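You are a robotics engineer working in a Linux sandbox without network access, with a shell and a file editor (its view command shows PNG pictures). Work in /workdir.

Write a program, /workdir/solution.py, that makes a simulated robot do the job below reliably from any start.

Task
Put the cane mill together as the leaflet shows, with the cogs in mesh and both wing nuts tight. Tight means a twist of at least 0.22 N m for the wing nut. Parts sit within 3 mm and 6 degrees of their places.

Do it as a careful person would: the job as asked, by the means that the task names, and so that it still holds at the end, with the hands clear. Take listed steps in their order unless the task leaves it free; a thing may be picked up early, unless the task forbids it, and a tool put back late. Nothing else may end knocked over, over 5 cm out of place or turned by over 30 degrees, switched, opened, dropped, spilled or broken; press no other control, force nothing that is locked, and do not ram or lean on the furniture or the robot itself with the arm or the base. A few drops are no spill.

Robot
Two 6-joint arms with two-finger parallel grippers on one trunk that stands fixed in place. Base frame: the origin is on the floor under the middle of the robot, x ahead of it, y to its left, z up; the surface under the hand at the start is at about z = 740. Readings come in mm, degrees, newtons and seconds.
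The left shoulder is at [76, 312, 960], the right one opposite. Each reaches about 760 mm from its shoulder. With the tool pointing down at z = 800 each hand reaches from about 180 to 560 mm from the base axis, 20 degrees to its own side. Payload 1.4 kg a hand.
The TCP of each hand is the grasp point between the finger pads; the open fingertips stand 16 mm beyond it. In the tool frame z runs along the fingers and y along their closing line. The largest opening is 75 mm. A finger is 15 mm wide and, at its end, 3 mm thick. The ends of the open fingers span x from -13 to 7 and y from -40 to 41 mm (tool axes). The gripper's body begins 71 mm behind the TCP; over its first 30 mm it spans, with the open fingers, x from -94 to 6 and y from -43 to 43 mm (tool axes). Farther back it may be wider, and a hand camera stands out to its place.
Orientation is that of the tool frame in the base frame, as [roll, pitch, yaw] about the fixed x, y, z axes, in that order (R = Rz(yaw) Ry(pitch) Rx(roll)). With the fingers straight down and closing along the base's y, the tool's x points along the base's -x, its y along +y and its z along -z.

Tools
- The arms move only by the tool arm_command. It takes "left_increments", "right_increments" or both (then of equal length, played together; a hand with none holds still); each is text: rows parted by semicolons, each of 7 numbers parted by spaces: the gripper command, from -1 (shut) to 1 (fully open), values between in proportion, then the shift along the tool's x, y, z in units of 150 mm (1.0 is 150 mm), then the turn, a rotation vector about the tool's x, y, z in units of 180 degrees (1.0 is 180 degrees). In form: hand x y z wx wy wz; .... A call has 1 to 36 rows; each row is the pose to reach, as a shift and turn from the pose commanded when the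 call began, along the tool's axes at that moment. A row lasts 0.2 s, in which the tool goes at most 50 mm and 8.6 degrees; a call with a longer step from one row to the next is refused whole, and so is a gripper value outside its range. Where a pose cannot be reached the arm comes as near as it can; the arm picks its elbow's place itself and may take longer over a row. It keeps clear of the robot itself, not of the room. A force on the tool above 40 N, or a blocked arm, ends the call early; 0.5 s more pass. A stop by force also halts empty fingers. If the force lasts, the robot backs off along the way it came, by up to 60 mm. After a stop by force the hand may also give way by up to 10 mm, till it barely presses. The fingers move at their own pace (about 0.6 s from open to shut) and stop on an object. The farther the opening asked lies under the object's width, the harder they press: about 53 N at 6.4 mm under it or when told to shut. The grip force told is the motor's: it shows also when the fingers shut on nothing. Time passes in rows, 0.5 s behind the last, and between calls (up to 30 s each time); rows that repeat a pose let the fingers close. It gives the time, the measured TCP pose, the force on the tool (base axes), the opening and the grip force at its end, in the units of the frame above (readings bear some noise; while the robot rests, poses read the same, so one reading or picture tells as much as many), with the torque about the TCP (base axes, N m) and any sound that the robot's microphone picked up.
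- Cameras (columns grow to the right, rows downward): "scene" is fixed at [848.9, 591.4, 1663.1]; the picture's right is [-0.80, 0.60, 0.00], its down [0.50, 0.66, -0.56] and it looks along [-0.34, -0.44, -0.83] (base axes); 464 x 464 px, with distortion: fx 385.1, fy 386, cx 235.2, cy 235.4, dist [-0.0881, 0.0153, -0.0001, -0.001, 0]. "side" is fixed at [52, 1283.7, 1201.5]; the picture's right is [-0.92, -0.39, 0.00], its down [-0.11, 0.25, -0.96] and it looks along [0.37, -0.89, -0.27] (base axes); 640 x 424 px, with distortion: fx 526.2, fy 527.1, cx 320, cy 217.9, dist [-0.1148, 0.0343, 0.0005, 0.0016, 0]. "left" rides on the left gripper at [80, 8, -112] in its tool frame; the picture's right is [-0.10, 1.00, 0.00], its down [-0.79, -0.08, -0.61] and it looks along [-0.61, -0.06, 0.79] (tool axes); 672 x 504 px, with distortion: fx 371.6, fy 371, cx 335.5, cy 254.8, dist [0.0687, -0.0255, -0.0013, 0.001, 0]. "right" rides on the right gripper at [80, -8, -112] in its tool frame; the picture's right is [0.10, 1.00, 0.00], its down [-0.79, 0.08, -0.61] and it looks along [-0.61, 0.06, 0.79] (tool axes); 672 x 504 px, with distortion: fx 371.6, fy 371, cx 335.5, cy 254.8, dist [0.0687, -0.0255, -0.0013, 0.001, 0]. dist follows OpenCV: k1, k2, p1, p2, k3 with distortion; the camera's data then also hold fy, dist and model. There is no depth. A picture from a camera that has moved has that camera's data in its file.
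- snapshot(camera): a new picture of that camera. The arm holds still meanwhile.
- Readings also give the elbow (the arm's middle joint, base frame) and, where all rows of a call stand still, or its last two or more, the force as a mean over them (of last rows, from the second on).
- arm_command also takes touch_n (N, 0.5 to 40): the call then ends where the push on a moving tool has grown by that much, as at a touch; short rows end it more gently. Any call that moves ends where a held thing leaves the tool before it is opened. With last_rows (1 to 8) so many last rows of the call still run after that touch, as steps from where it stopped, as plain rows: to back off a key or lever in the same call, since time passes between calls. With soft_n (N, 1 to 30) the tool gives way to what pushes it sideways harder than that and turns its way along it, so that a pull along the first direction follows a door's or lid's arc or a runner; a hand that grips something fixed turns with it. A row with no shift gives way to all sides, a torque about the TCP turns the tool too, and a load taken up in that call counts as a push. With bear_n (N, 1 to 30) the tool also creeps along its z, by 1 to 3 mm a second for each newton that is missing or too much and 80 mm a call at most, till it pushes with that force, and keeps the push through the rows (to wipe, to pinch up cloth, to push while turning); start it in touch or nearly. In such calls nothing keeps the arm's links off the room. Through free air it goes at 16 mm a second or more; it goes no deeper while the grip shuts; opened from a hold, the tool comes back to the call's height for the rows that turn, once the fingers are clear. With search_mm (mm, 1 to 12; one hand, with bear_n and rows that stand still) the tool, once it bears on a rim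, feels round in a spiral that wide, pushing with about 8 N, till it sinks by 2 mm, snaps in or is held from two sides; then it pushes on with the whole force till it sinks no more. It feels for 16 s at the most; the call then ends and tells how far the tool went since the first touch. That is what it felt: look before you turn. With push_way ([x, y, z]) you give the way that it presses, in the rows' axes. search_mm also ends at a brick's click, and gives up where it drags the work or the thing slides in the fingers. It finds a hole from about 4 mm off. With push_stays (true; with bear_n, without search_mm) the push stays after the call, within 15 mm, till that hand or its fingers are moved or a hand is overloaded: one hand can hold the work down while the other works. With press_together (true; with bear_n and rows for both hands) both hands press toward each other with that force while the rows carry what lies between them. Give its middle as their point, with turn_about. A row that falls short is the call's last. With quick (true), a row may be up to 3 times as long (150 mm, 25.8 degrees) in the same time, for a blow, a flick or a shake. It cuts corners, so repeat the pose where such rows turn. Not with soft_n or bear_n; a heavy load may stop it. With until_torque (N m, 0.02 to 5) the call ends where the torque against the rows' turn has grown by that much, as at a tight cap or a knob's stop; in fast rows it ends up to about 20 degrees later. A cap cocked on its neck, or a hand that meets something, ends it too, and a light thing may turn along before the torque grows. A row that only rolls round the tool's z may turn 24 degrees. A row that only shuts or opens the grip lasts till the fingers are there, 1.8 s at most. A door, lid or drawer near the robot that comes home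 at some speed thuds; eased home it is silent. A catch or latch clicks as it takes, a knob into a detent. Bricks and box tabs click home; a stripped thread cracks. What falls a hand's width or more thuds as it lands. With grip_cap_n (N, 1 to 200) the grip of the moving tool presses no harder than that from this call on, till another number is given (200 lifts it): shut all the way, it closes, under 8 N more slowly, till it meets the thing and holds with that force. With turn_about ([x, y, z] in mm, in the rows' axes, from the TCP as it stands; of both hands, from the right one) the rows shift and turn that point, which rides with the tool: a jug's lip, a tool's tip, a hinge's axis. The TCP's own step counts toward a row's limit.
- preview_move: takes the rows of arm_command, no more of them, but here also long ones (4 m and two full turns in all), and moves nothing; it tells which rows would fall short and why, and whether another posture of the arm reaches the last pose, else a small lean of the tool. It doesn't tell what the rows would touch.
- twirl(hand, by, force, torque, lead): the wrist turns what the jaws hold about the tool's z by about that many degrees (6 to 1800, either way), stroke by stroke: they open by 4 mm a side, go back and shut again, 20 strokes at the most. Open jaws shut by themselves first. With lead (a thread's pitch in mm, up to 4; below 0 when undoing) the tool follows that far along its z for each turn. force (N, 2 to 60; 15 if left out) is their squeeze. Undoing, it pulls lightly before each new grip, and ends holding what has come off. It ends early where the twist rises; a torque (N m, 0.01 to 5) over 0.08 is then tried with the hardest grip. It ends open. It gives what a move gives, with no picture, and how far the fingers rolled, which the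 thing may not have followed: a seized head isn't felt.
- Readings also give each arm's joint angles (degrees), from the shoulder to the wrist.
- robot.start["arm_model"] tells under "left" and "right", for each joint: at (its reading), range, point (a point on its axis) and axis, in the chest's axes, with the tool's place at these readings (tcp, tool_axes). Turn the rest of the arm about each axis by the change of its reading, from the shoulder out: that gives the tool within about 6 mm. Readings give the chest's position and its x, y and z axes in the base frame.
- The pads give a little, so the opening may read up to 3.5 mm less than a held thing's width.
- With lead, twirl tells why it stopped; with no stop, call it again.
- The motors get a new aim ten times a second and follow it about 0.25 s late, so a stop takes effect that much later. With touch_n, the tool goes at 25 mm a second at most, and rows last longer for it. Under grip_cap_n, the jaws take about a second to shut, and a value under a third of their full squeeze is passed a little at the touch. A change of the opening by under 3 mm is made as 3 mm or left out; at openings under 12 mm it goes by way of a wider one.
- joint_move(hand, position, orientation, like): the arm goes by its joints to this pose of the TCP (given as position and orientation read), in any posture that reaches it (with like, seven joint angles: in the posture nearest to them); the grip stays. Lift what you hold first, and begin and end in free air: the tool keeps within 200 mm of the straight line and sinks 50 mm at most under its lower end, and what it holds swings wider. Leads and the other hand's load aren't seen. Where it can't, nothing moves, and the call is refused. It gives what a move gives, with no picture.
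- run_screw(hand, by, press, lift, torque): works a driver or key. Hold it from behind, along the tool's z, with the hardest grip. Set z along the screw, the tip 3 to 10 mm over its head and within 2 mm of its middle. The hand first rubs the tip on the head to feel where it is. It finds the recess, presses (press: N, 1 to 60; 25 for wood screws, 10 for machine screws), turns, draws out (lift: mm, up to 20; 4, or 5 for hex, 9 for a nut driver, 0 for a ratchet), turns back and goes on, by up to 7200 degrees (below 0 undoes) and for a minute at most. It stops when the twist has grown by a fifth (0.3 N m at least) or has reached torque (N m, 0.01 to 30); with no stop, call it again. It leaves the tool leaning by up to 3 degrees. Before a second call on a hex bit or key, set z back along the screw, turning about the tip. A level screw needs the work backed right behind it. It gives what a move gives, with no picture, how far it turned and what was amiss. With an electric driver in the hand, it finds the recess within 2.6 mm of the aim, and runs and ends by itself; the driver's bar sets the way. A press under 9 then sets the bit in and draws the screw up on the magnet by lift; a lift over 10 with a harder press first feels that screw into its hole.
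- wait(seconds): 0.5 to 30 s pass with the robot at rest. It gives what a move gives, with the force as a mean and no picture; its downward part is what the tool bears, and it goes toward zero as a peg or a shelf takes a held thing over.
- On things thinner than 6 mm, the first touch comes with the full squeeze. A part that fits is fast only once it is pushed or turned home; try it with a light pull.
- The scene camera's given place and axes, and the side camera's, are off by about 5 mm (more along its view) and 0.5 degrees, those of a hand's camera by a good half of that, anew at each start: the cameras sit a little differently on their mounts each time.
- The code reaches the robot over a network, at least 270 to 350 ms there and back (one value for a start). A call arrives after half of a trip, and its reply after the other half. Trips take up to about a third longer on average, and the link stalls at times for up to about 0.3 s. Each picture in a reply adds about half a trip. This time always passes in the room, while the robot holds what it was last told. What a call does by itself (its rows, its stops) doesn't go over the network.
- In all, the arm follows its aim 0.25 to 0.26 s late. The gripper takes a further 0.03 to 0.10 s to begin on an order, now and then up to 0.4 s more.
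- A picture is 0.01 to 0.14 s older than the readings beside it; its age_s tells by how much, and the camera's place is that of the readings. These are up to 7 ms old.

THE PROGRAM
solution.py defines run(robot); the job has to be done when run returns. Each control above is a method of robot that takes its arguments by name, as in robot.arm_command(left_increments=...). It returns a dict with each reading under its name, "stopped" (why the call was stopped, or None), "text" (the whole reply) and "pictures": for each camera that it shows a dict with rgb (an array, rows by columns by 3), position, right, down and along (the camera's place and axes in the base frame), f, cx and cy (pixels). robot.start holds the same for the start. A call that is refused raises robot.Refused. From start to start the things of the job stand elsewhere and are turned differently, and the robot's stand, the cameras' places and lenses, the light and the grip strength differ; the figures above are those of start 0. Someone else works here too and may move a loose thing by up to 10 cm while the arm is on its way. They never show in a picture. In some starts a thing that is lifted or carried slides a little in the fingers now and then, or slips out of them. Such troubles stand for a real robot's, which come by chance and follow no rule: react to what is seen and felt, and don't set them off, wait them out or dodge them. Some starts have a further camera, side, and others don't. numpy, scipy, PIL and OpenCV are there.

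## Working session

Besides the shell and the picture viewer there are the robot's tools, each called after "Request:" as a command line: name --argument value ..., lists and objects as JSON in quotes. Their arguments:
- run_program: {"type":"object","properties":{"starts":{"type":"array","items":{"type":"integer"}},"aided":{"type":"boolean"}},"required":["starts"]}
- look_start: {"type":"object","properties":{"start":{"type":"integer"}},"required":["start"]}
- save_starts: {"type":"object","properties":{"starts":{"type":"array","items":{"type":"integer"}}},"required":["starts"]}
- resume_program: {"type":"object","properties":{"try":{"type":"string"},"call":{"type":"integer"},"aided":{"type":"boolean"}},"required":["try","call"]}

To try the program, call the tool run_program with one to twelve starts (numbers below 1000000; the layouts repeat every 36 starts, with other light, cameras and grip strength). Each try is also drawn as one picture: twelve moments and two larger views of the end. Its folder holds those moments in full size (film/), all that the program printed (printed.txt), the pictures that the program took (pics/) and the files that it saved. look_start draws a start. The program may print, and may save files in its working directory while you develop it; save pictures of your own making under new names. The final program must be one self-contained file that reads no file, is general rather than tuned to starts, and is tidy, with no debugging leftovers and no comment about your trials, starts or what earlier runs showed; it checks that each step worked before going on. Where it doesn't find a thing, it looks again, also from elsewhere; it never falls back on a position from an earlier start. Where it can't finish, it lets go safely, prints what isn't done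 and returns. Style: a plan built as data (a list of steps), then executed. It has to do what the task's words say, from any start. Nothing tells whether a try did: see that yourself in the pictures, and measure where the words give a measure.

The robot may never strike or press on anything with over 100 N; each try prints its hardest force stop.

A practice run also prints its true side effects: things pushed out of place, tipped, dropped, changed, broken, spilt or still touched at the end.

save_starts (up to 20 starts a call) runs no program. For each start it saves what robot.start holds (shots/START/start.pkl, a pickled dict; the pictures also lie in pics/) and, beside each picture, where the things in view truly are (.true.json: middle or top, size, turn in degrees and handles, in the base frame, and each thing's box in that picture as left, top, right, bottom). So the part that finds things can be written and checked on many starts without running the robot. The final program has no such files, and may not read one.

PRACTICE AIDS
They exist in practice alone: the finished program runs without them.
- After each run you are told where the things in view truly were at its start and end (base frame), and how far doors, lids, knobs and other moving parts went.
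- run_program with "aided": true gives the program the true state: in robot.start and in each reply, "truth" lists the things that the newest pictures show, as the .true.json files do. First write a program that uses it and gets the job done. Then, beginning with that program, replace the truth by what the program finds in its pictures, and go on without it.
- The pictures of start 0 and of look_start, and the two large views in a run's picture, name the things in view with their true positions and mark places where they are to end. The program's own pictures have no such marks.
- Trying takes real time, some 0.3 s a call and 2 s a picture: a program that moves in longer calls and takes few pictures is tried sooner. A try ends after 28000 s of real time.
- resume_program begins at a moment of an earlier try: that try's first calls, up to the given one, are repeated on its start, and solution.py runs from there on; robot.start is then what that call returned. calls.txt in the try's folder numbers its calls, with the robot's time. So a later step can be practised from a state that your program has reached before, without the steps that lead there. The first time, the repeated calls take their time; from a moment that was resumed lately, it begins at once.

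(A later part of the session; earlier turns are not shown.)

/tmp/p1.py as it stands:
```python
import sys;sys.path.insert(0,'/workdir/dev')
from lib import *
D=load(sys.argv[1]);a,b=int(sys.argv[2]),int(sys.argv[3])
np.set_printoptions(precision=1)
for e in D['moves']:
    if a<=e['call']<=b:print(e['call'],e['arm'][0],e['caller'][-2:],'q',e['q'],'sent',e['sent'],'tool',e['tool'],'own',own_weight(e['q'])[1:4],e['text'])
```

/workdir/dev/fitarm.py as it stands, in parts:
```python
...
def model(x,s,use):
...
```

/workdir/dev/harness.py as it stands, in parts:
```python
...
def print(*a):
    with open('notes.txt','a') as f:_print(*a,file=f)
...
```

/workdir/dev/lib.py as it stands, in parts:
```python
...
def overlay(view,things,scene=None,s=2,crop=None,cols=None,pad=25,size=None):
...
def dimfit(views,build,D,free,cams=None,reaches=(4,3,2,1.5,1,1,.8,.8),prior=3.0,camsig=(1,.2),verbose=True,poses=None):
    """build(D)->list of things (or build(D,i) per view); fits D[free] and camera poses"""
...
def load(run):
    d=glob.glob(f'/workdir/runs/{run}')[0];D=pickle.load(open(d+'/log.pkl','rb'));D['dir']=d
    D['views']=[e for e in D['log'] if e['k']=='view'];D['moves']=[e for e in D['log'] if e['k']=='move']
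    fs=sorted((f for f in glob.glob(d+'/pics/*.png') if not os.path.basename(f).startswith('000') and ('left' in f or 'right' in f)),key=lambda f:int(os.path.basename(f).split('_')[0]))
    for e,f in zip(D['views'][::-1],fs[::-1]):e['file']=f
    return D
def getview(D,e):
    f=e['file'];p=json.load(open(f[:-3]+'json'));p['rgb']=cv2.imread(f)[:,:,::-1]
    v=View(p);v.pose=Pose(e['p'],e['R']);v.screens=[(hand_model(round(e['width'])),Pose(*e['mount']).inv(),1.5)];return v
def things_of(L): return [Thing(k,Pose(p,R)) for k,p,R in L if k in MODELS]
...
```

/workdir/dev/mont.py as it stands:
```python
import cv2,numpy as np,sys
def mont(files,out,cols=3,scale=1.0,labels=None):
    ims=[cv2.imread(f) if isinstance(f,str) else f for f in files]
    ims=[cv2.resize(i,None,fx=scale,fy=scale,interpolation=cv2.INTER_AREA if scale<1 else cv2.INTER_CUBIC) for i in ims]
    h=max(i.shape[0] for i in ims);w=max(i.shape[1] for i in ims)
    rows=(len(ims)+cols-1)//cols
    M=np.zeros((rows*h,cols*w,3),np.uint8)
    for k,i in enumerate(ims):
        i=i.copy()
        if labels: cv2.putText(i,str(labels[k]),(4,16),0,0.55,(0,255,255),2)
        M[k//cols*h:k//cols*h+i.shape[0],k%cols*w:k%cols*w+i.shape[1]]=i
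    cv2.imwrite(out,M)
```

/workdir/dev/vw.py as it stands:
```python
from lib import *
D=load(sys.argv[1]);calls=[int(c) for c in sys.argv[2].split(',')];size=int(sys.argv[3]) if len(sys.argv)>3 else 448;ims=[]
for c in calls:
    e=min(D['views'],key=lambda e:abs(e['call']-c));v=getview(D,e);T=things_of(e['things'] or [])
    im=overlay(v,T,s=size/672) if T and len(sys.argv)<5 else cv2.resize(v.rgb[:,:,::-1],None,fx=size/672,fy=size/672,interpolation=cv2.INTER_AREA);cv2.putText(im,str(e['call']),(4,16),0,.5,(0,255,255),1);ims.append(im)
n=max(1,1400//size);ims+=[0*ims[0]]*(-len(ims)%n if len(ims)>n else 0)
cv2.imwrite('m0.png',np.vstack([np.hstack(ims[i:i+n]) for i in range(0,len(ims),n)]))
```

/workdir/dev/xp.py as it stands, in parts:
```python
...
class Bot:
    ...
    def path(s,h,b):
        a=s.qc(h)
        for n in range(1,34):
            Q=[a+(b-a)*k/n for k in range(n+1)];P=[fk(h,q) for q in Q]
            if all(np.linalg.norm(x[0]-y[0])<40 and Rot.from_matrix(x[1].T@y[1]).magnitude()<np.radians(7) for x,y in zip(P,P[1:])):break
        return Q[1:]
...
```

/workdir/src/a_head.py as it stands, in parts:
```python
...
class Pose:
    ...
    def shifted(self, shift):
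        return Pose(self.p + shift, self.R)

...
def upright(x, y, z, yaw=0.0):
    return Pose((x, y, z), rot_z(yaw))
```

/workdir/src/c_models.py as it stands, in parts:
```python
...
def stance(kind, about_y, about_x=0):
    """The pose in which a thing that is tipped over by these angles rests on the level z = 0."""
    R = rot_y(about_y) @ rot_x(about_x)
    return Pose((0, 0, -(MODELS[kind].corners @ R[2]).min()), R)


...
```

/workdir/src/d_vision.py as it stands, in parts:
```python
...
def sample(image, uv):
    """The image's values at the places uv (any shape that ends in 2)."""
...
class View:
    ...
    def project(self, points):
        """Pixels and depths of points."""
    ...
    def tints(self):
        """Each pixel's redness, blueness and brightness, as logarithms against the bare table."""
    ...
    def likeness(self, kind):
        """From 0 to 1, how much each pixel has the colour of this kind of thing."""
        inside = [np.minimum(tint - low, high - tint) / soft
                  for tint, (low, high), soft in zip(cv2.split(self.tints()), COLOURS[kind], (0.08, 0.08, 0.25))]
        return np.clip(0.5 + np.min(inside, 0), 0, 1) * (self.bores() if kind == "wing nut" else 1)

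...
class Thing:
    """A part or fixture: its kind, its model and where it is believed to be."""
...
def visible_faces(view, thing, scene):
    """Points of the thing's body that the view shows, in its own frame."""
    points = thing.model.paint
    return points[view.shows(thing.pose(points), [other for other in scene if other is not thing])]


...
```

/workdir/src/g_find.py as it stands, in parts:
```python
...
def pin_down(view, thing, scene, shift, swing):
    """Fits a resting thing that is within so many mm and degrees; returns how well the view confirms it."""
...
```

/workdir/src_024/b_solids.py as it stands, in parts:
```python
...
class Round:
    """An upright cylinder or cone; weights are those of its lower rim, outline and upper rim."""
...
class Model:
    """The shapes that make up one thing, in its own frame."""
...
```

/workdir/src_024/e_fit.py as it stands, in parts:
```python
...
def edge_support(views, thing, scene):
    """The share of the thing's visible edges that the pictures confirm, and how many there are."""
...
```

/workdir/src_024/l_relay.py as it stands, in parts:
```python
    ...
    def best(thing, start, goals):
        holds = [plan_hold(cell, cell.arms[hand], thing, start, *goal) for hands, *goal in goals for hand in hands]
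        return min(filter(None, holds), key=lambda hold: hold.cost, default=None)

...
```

```bash
cd /workdir; grep " stroke " runs/027_start59/notes.txt | cut -c1-200; cd dev; python3 /tmp/p1.py 027_start59 636 665 | cut -c1-200;  python3 vw.py 027_start59 625,631,636,648,654,663 460
```

```text
    380 867 stroke 0 0.7 0.5 [-0.7 -0.4  7.7] 70.2 90.7 -39.0 15.7 15.5 [-10.   8.   3.] [ 1.7  1.9 13.6] [ 5.6 -3.   9.5] None
    385 880 stroke 1 0.7 16.7 [-0.5 -0.3  7. ] 67.1 90.9 -38.4 15.4 15.4 [ 6. 10.  9.] [-0.  -0.8 15. ] [-1.6  2.5 10.4] None
    390 892 stroke 2 0.6 20.4 [-0.7 -0.2  6.2] 71.4 90.9 -38.4 42.0 41.7 [0. 5. 7.] [-1.3  0.1 13.1] [ 0.8  0.5 13.5] None
    396 906 stroke 3 0.5 -21.8 [-0.2 -0.1  5.7] -0.3 29.5 -38.4 16.1 16.1 [-4.  7.  8.] [ 0.7  0.1 12.2] [ 0.9  0.4 11.2] None
    401 919 stroke 4 0.7 0.9 [-0.6 -0.3  5.5] 52.3 90.6 -38.5 15.3 15.1 [-6. 13.  4.] [-0.7 -0.1 12.2] [ 1.2  0.2 13.2] None
    406 931 stroke 5 0.6 22.0 [-0.4 -0.2  5. ] 72.5 91.2 -38.3 42.4 42.3 [-7. 15. 12.] [-0.4  0.5 12.8] [ 0.5  0.2 13.3] None
    412 945 stroke 6 0.6 -19.4 [-0.3 -0.2  4.5] -0.2 32.0 -38.7 16.1 16.1 [-4.  6.  8.] [ 0.2 -0.7 10.9] [ 0.2  0.5 10.1] None
    417 958 stroke 7 0.6 2.0 [-0.7 -0.2  4.2] 53.1 90.4 -38.5 15.3 15.3 [-9. 11. 13.] [-1.3 -0.3 11. ] [ 0.7  0.7 11.6] None
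    422 970 stroke 8 0.7 22.6 [-0.5 -0.3  3.8] 73.0 91.2 -38.4 42.6 42.1 [-10.  17.   6.] [ 1.5  1.4 10.8] [ 1.3 -0.   9.6] None
    428 983 stroke 9 0.6 -18.4 [-0.3 -0.1  3.3] -0.2 33.0 -38.1 16.0 16.1 [-3. 10.  8.] [ 0.1 -0.3 10.2] [0.7 0.7 8.5] None
    433 997 stroke 10 0.7 1.6 [-0.5 -0.4  3.2] 53.3 90.7 -38.4 15.3 15.3 [-6. 16.  8.] [-0.9  0.7 10.1] [ 1.2  0.1 10.1] None
    438 1008 stroke 11 0.6 22.1 [-0.5 -0.4  2.6] 72.8 91.1 -38.3 42.4 42.3 [-8. 15.  3.] [-0.6  0.6  9.5] [1.1 0.1 9.5] None
    444 1022 stroke 12 0.4 -19.1 [-0.1 -0.2  2.2] -0.2 32.3 -38.3 16.1 16.1 [-1.  7. 10.] [-0.2 -0.9  9.7] [0.4 0.7 8.6] None
    449 1035 stroke 13 0.6 2.3 [-0.6 -0.3  1.8] 53.7 90.6 -38.5 15.3 15.3 [-7. 13.  7.] [-1.3  0.7  8.6] [1.2 0.1 9. ] None
    456 1057 stroke 14 0.5 23.1 [-0.1 -0.1  1.2] 84.4 80.3 -38.9 43.3 43.3 [ 3. 11.  7.] [-1.1 -0.3  8.5] [0.7 0.8 8.8] None
    461 1074 stroke 15 0.4 -3.4 [ 0.1 -0.2  0.8] -3.5 51.3 -39.0 16.0 16.0 [-4.  7.  6.] [-1.   0.3  8. ] [0.6 0.4 8.4] None
    467 1093 stroke 16 0.5 -7.3 [-0.2 -0.2  0.6] 83.9 49.4 -37.7 43.3 43.3 [ 18. -12.  33.] [-0.8  0.5  8. ] [0.6 0.4 8.6] None
    472 1108 stroke 17 0.5 -3.5 [-0.2 -0.3  0.3] -3.3 52.2 6.2 16.0 15.3 [ 5.  1. 11.] [-0.7 -0.2  8.2] [0.8 0.2 9.2] ight hand): the torque grew by the amount asked; t
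    535 1260 stroke 0 0.6 -8.9 [ 1.  -0.4  8.4] 69.3 46.4 -70.0 41.6 15.3 [ 2. -4.  1.] [-1.1  0.3  8.8] [-0.6  3.  15.5] eft hand): the held thing left the tool; the comma
    542 1276 stroke 1 0.6 -72.8 [0.2 0.4 8.6] -0.2 -52.5 -83.0 16.0 16.1 [ 0. -2.  7.] [ 2.   1.4 20.2] [ 2.  -0.2 19.6] None
    548 1290 stroke 2 0.7 0.4 [ 0.8 -0.8  8.2] 49.9 47.3 -83.0 15.1 15.1 [3. 2. 7.] [ 4.9  1.5 20.3] [ 0.8 -2.6 19.4] None
    554 1303 stroke 3 0.6 22.3 [ 0.7 -0.7  7.7] 72.3 47.1 -82.8 42.6 42.4 [-2. 16.  5.] [ 1.2  1.6 20.6] [ 0.8 -1.1 20.1] None
    560 1316 stroke 4 0.6 -17.8 [0.  0.2 7.1] -0.6 -10.4 -82.7 16.0 16.1 [4. 9. 9.] [ 1.6  1.1 16.1] [ 2.1  0.3 14.2] None
    566 1331 stroke 5 0.6 0.3 [ 0.7 -0.7  7.1] 50.5 46.9 -82.8 15.1 15.1 [4. 5. 2.] [ 4.4  1.  20. ] [ 1.1 -1.8 18.1] None
    572 1344 stroke 6 0.7 22.7 [ 0.7 -0.7  6.5] 72.9 47.0 -82.5 42.7 42.6 [-1. 19.  5.] [ 1.9  1.4 19.3] [ 1.1 -1.5 17.5] None
    578 1357 stroke 7 0.6 -17.0 [0.  0.2 5.8] -0.8 -9.3 -82.6 16.2 16.2 [ 5. 10.  3.] [ 0.2  2.3 12.2] [ 1.6  1.6 11.2] None
    584 1372 stroke 8 0.7 -0.1 [ 0.7 -0.8  5.7] 50.6 46.7 -83.0 15.1 15.1 [1. 5. 7.] [ 3.9  2.1 18.2] [ 1.3 -2.4 16.8] None
    590 1385 stroke 9 0.7 22.7 [ 0.7 -0.7  5.1] 72.5 47.2 -82.6 42.6 42.6 [ 8. 16.  9.] [ 2.2  2.8 17.4] [ 1.4 -2.3 15.7] None
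    596 1398 stroke 10 0.6 -17.0 [0.1 0.2 4.5] -0.6 -9.4 -82.6 16.0 16.1 [3. 7. 9.] [ 2.   1.5 14.8] [ 1.8 -0.1 12. ] None
    602 1412 stroke 11 0.7 0.0 [ 0.8 -0.6  4.6] 50.5 46.8 -82.9 15.0 15.1 [0. 8. 9.] [ 3.   0.5 17.1] [ 1.  -1.5 14.6] None
    608 1425 stroke 12 0.6 22.6 [ 0.7 -0.7  4.2] 72.5 47.0 -82.7 42.6 42.4 [ 3. 13.  8.] [ 5.4  1.8 15.9] [ 1.  -3.1 14.7] None
    614 1439 stroke 13 0.6 -18.3 [0.  0.2 3.3] -0.8 -10.7 -83.0 16.2 16.1 [5. 6. 1.] [ 0.9  1.3 10.5] [ 2.1 -0.1  9.3] None
    620 1453 stroke 14 0.6 0.5 [ 0.7 -0.6  3.4] 50.8 46.7 -82.9 15.1 15.1 [ 3. 11.  7.] [ 3.8  0.8 15.8] [ 1.  -2.  13.3] None
    626 1466 stroke 15 0.6 22.3 [ 0.5 -0.8  3.1] 72.4 47.0 -82.8 42.6 42.3 [ 0. 12.  7.] [ 2.2  1.4 15.1] [ 1.1 -1.7 14.7] None
    632 1479 stroke 16 0.5 -18.3 [-0.   0.1  2.4] -0.7 -10.9 -83.0 16.0 16.1 [0. 7. 5.] [ 1.6  1.5 11. ] [ 2.  -0.5  9.1] None
    638 1493 stroke 17 0.5 -0.1 [ 0.5 -0.6  2.1] 50.4 46.4 -32.0 15.0 15.3 [-2.  3. -8.] [ 2.9  0.9 15. ] [ 2.7 -2.2 12.9] ft hand): the torque grew by the amount asked; the
    650 1518 stroke 18 0.3 2.7 [0.4 0.8 1.3] 0.5 -30.8 -74.7 15.1 20.2 [  2.  -6. 105.] [ 2.6  0.7 11.5] [ 1.7 -0.5 13.9] None
    656 1533 stroke 19 0.6 39.0 [0.1 0.1 2.1] -3.2 -33.0 -62.2 16.0 15.7 [ 4. -8. 10.] [2.5 1.5 8.9] [ 2.  -1.5 10.9] ft hand): the torque grew by the amount asked; the
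636 l ['tighten', 'sink'] q [-18.3  48.6  53.3  71.2 -13.7 -63.7] sent [-18.3  50.   53.1  71.  -13.7 -63.7] tool [520.3 145.2 897.6] own [11.1  5.2  0.2] []
637 l ['tighten', 'grip'] q [-18.3  49.   53.2  71.4 -13.7 -63.7] sent [-18.3  50.   53.1  71.  -13.7 -63.7] tool [519.6 145.4 895.3] own [11.2  5.2  0.1] []
638 l ['go_round', 'follow'] q [-16.4  42.2  65.8  54.7   7.3  15. ] sent [-16.4  42.2  65.8  54.7   7.3  15. ] tool [519.7 145.5 895.5] own [10.8  5.4  0.4] ['stopped in row 9 (left hand): the torque
639 l ['holds_twist', 'grip'] q [-16.4  42.2  65.8  54.7   6.9  13.6] sent [-16.4  42.2  65.8  54.7   7.3  15. ] tool [519.8 145.6 895.5] own [10.8  5.4  0.4] []
640 l ['holds_twist', 'press'] q [-16.4  42.1  65.9  54.5   6.9  13.6] sent [-16.6  42.2  65.8  54.7   7.8  16.6] tool [519.7 144.9 895.5] own [10.7  5.4  0.4] []
641 l ['holds_twist', 'press'] q [-16.5  42.1  65.9  54.5   7.   13.8] sent [-16.7  42.2  65.8  54.7   8.1  17.5] tool [519.6 144.5 895.5] own [10.8  5.4  0.4] []
642 l ['holds_twist', 'press'] q [-16.5  42.2  65.7  54.7   7.1  14.1] sent [-16.8  42.2  65.8  54.7   8.3  18.3] tool [519.7 144.  895.5] own [10.8  5.4  0.4] []
643 l ['holds_twist', 'press'] q [-16.6  42.3  65.6  54.7   7.2  14.6] sent [-16.9  42.2  65.8  54.7   8.6  19.1] tool [519.6 143.8 895.5] own [10.8  5.4  0.4] []
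644 l ['holds_twist', 'press'] q [-16.6  42.3  65.6  54.7   7.2  15. ] sent [-17.   42.2  65.8  54.7   8.8  19.9] tool [519.5 143.6 895.5] own [10.8  5.4  0.4] []
645 l ['holds_twist', 'press'] q [-16.6  42.3  65.6  54.8   7.3  15.7] sent [-17.1  42.2  65.8  54.7   9.1  20.7] tool [519.5 143.5 895.4] own [10.8  5.4  0.4] []
646 l ['tighten', 'slacken'] q [-16.5  42.1  65.9  54.5   6.6  13.8] sent [-16.5  42.   65.4  54.7   7.2  15.6] tool [519.7 145.3 895.4] own [10.7  5.4  0.4] []
647 l ['go_round', 'follow'] q [-16.5  42.2  65.9  54.6   6.2  13.7] sent [-16.5  42.8  65.5  55.2   7.3  16.2] tool [519.9 146.5 895.1] own [10.8  5.4  0.4] []
649 l ['tighten', 'grip'] q [-16.5  42.3  65.7  54.8   6.4  13.8] sent [-16.5  42.8  65.5  55.2   7.3  16.2] tool [519.  148.2 893.8] own [10.8  5.4  0.4] []
650 l ['go_round', 'follow'] q [-15.7  47.8  54.8  68.8  17.1  57.9] sent [-15.6  49.4  53.3  71.2  17.7  67. ] tool [520.3 148.3 896.4] own [11.1  5.2  0.2] []
651 l ['tighten', 'slacken'] q [-15.6  47.6  55.3  68.   17.   56. ] sent [-15.5  47.5  54.6  68.7  17.   57.8] tool [520.6 148.2 896.2] own [11.1  5.3  0.2] []
652 l ['go_round', 'follow'] q [-17.6  46.   58.2  64.   -9.1 -40.2] sent [-18.   47.2  57.4  64.1  -9.3 -38.7] tool [518.1 147.6 896.1] own [11.   5.3  0.3] []
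654 l ['go_round', 'follow'] q [-16.7  42.   66.9  53.8   5.7  15.1] sent [-16.3  42.9  65.4  55.4   7.6  18.5] tool [519.4 149.  891.5] own [10.7  5.4  0.4] []
655 l ['tighten', 'grip'] q [-16.5  42.1  66.5  54.6   6.5  15.8] sent [-16.3  42.9  65.4  55.4   7.6  18.5] tool [518.4 149.1 893.1] own [10.7  5.4  0.4] []
656 l ['go_round', 'follow'] q [-15.8  45.1  60.9  61.7  15.   45. ] sent [-15.8  45.1  60.9  61.7  15.   45. ] tool [520.1 147.  893.5] own [10.9  5.3  0.3] ['stopped in row 6 (left hand): the torque
657 l ['holds_twist', 'grip'] q [-15.8  45.1  60.8  61.5  14.7  43.3] sent [-15.8  45.1  60.9  61.7  15.   45. ] tool [520.3 147.  893.6] own [10.9  5.3  0.3] []
658 l ['holds_twist', 'press'] q [-15.9  44.8  61.2  61.2  14.8  43.4] sent [-16.   45.1  60.9  61.7  15.4  46.6] tool [519.7 146.4 893.7] own [10.9  5.3  0.3] []
659 l ['holds_twist', 'press'] q [-15.9  44.8  61.2  61.2  14.8  43.4] sent [-16.1  45.1  60.9  61.7  15.6  47.4] tool [519.6 146.  893.7] own [10.9  5.3  0.3] []
660 l ['holds_twist', 'press'] q [-16.   44.8  61.4  61.1  14.7  43.6] sent [-16.2  45.1  60.9  61.7  15.8  48.2] tool [519.6 145.8 893.4] own [10.9  5.3  0.3] []
661 l ['holds_twist', 'press'] q [-16.   44.9  61.3  61.2  14.8  43.9] sent [-16.3  45.1  60.9  61.7  16.   49. ] tool [519.6 145.7 893.4] own [10.9  5.3  0.3] []
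662 l ['tighten', 'slacken'] q [-15.8  44.7  61.7  60.7  14.5  43. ] sent [-15.8  44.5  61.   61.1  14.7  43.7] tool [519.9 147.4 892.4] own [10.9  5.3  0.3] []
664 l ['slide', 'follow'] q [-15.9  44.9  54.6  68.   14.1  42.4] sent [-15.8  45.7  52.5  69.3  14.7  43.3] tool [518.1 149.4 920.9] own [10.9  5.3  0.3] []
665 l ['travel', 'follow'] q [  6.4   8.9 135.6   6.5  -1.3  -3.1] sent [  7.2   9.  135.1   6.   -0.7  -2.4] tool [390.9 334.5 826.4] own [5.7 4.5 0.7] []
```

View /workdir/dev/m0.png

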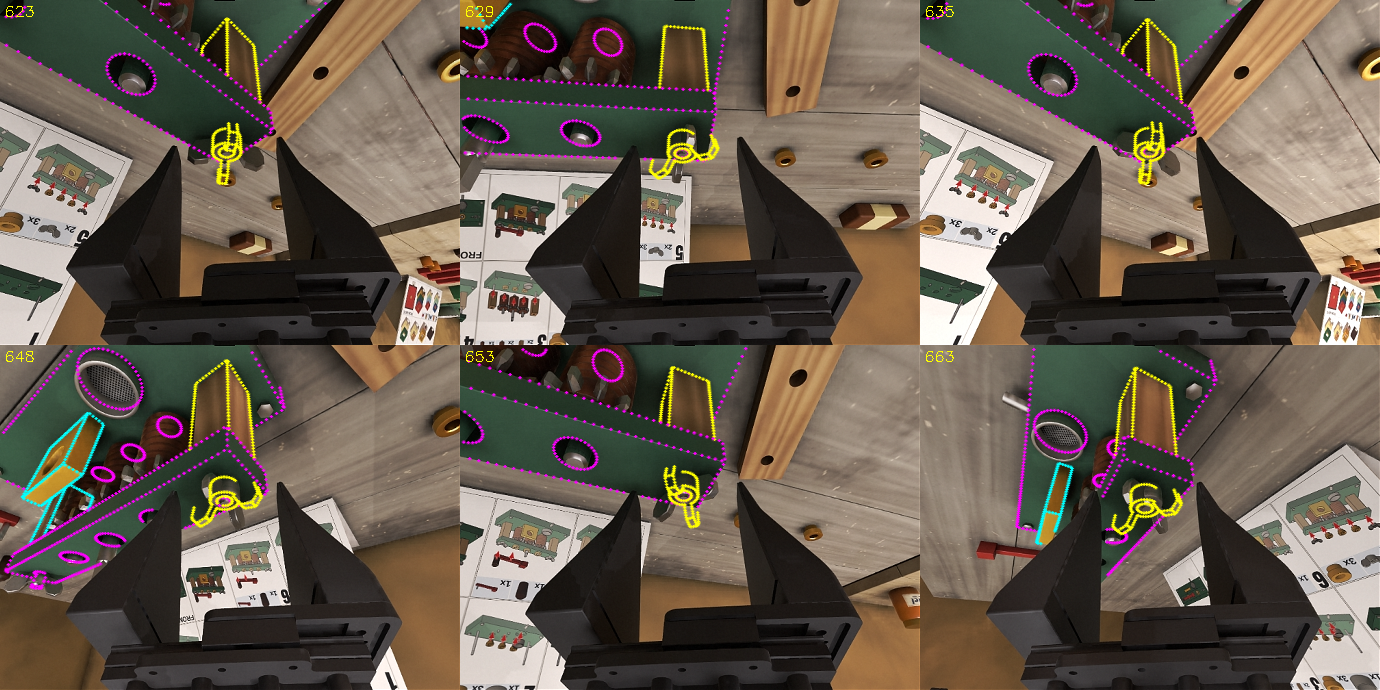

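```bash
cd /workdir/dev; cat > /tmp/p2.py <<'E'
import sys;sys.path.insert(0,'/workdir/dev')
from lib import *
D=load(sys.argv[1]);ims=[];ims2=[]
for c in map(int,sys.argv[2].split(',')):
    e=min(D['views'],key=lambda e:abs(e['call']-c));v=getview(D,e);T=[t for t in things_of(e['things']) if t.kind in sys.argv[3].split(',')][-1:]
    t=T[0];uv=v.project(t.pose(t.model.middle))[0];r=float(sys.argv[4]) if len(sys.argv)>4 else 60;crop=(uv[0]-r,uv[1]-r,uv[0]+r,uv[1]+r)
    ims.append(overlay(v,T,crop=crop,size=280));v.rgb=np.uint8(255*(v.rgb/255.)**.6);ims2.append(overlay(v,[],crop=crop,size=280));v=getview(D,e)
    P=t.pose(visible_faces(v,t,[]));print(c,t.kind,edge_support([v],t,[]),sample(v.likeness(t.kind),v.project(P)[0]).mean(),np.median(sample(v.tints(),v.project(P)[0]),0),t.pose.p)
cv2.imwrite('m0.png',np.vstack([np.hstack(ims),np.hstack(ims2)]))
E
python3 /tmp/p2.py 027_start59 716,725,797,799,809 bush,grip 85; cp m0.png m1.png; python3 /tmp/p2.py 027_start59 811,815,817,843,849 bush,grip 85; python3 -c "
import cv2,numpy as np
cv2.imwrite('m0.png',np.vstack([cv2.imread('m1.png'),cv2.imread('m0.png')]))"; python3 -c "
import json
for t in json.load(open('/workdir/shots/23/pics/000_scene.true.json'))['things'] if 0 else json.load(open('/workdir/shots/23/pics/000_scene.true.json')):print(t)" | cut -c1-250 | head -20
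```

```text
716 bush (np.float64(0.16355610908972873), np.float64(86.4)) 0.88370484 [ 0.34 -0.84 -0.59] [688.16 300.91 737.78]
725 bush (np.float64(0.29045753521808754), np.float64(86.90000000000003)) 0.9293046 [ 0.32 -0.9  -0.72] [690.45 428.9  737.16]
797 grip (np.float64(0.3450305760245459), np.float64(78.29999999999998)) 0.94097775 [ 0.3  -0.15 -1.46] [ 560.35 -421.07  740.  ]
799 grip (np.float64(0.1902398879749369), np.float64(76.69999999999999)) 0.94456303 [ 0.29 -0.14 -1.61] [ 560.43 -421.45  740.08]
809 grip (np.float64(0.10126846783532013), np.float64(67.69999999999999)) 0.7814213 [ 0.29 -0.14 -1.19] [ 527.91 -412.82  752.3 ]
811 grip (np.float64(0.10417106541304987), np.float64(68.1)) 0.7348105 [ 0.2  -0.1  -1.47] [ 527.91 -412.82  752.3 ]
815 grip (np.float64(0.08650724267329758), np.float64(59.699999999999996)) 0.87330145 [ 0.25 -0.08 -1.09] [ 543.76 -388.26  738.12]
817 grip (np.float64(0.14202509302727778), np.float64(68.69999999999999)) 0.7974878 [ 0.21 -0.03 -1.33] [ 543.76 -388.26  738.12]
843 grip (np.float64(0.10160314297045617), np.float64(69.89999999999999)) 0.8149473 [ 0.32 -0.18 -1.21] [ 523.51 -411.84  746.58]
849 grip (np.float64(0.11140503880782524), np.float64(67.89999999999999)) 0.830196 [ 0.22 -0.09 -1.09] [ 537.69 -387.79  732.73]
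time_s
things
```

View /workdir/dev/m0.png

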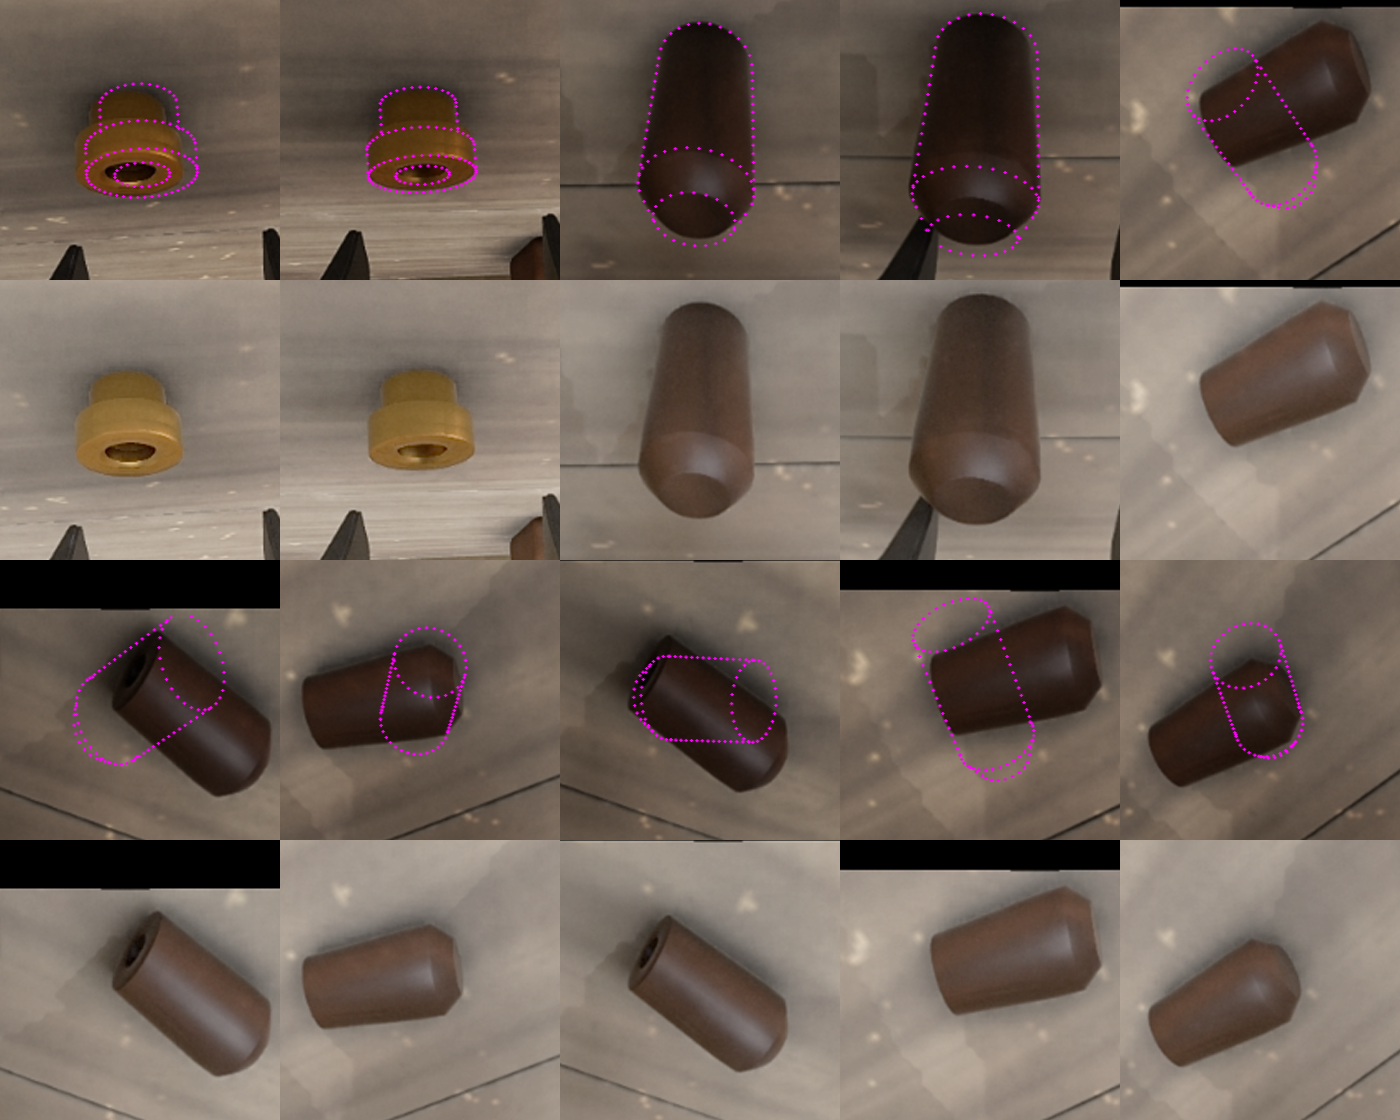

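```bash
cd /workdir/dev; python3 -c "
import json
for t in json.load(open('/workdir/shots/23/pics/000_scene.true.json'))['things']:
    if 'grip' in t['name'] or 'crank' in t['name']:print(t)" | cut -c1-350; cat > /tmp/p3.py <<'E'
import sys;sys.path.insert(0,'/workdir/dev')
from lib import *
D=load('027_start59');V=[];P=[]
def gm(d):return Model(Round(d['r0'],0,d['z1'],top_radius=d['r1'],weights=(0.7,1,0),step=1.5),Round(d['r1'],d['z1'],46,top_radius=d['r2'],weights=(0.3,1,1),step=1.5),Rim(d['rb'],0,faces_up=False,weight=.5))
d=dict(r0=11,r1=13,z1=38,r2=8,rb=4.6)
for c in (797,799,809,811,815,817,843,849):
    e=min(D['views'],key=lambda e:abs(e['call']-c));v=getview(D,e);best=[]
    starts=[things_of(e['things'])[-1].pose] if c<800 else []
    for s in range(0,360,20) if c>800 else ():
        p=upright(0,0,740,s)@stance('grip',88);starts.append(p.shifted((vec(541,-402,0)-p((0,0,23)))*(1,1,0)))
    for p in starts:
        t=Thing('grip',p,gm(d));best.append((pin_down(v,t,[],12,10*(c>800)),t.pose))
    s,p=max(best,key=lambda b:b[0]);print(c,s,p(np.array([0,0,23.])),p.R[:,2]);V.append(v);P.append(p)
d=dimfit(V,lambda d:[[Thing('grip',p,gm(d))] for p in P],d,list(d),cams=True,camsig=(3,.3))
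ims=[]
for v,p in zip(V,P):
    t=Thing('grip',p,gm(d));print(edge_support([v],t,[]),end='');ims.append(overlay(v,[t],crop='auto',size=340))
cv2.imwrite('m0.png',np.vstack([np.hstack(ims[:4]),np.hstack(ims[4:])]))
E
python3 /tmp/p3.py
```

```text
{'name': 'red crank', 'centre': [450.0, -248.0, 761.0], 'size': [141.0, 26.0, 43.0], 'yaw': 3.0, 'tilt': 0, 'foot_top_z': [740.0, 783.0], 'box': [286, 157, 335, 186]}
{'name': 'crank grip', 'centre': [571.0, -412.0, 763.0], 'size': [26.0, 26.0, 46.0], 'yaw': -119.0, 'tilt': 0, 'foot_top_z': [740.0, 786.0], 'box': [292, 112, 301, 127]}
797 0.5593268656772972 [ 560.51 -421.21  761.73] [0. 0. 1.]
799 0.28786529588529675 [ 558.7  -421.74  761.97] [0. 0. 1.]
809 0.6372652825338834 [ 542.84 -401.31  750.51] [0.24 0.97 0.04]
811 0.5934677317113793 [ 543.09 -403.01  751.8 ] [0.24 0.97 0.04]
815 0.5913613011001093 [ 542.47 -402.99  750.63] [0.25 0.97 0.04]
817 0.6031791626542786 [ 544.27 -401.48  753.23] [0.24 0.97 0.04]
843 0.5938015368783387 [ 542.79 -401.07  750.7 ] [0.24 0.97 0.04]
849 0.6332321332078295 [ 542.84 -401.31  750.51] [0.24 0.97 0.04]
med|res| 0.173 r0=10.84(0.03) r1=13.14(0.03) z1=39.53(0.10) r2=7.86(0.07) rb=4.28(0.24)
(np.float64(0.6475146107731243), np.float64(109.2))(np.float64(0.3713949721756475), np.float64(107.80000000000001))(np.float64(0.6761330198292119), np.float64(110.30000000000001))(np.float64(0.6653630202895643), np.float64(109.68))(np.float64(0.6400572354313915), np.float64(109.30000000000001))(np.float64(0.6841405899999616), np.float64(109.56))(np.float64(0.6431997314493151), np.float64(109.30000000000001))(np.float64(0.6581775647397272), np.float64(110.5))
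```

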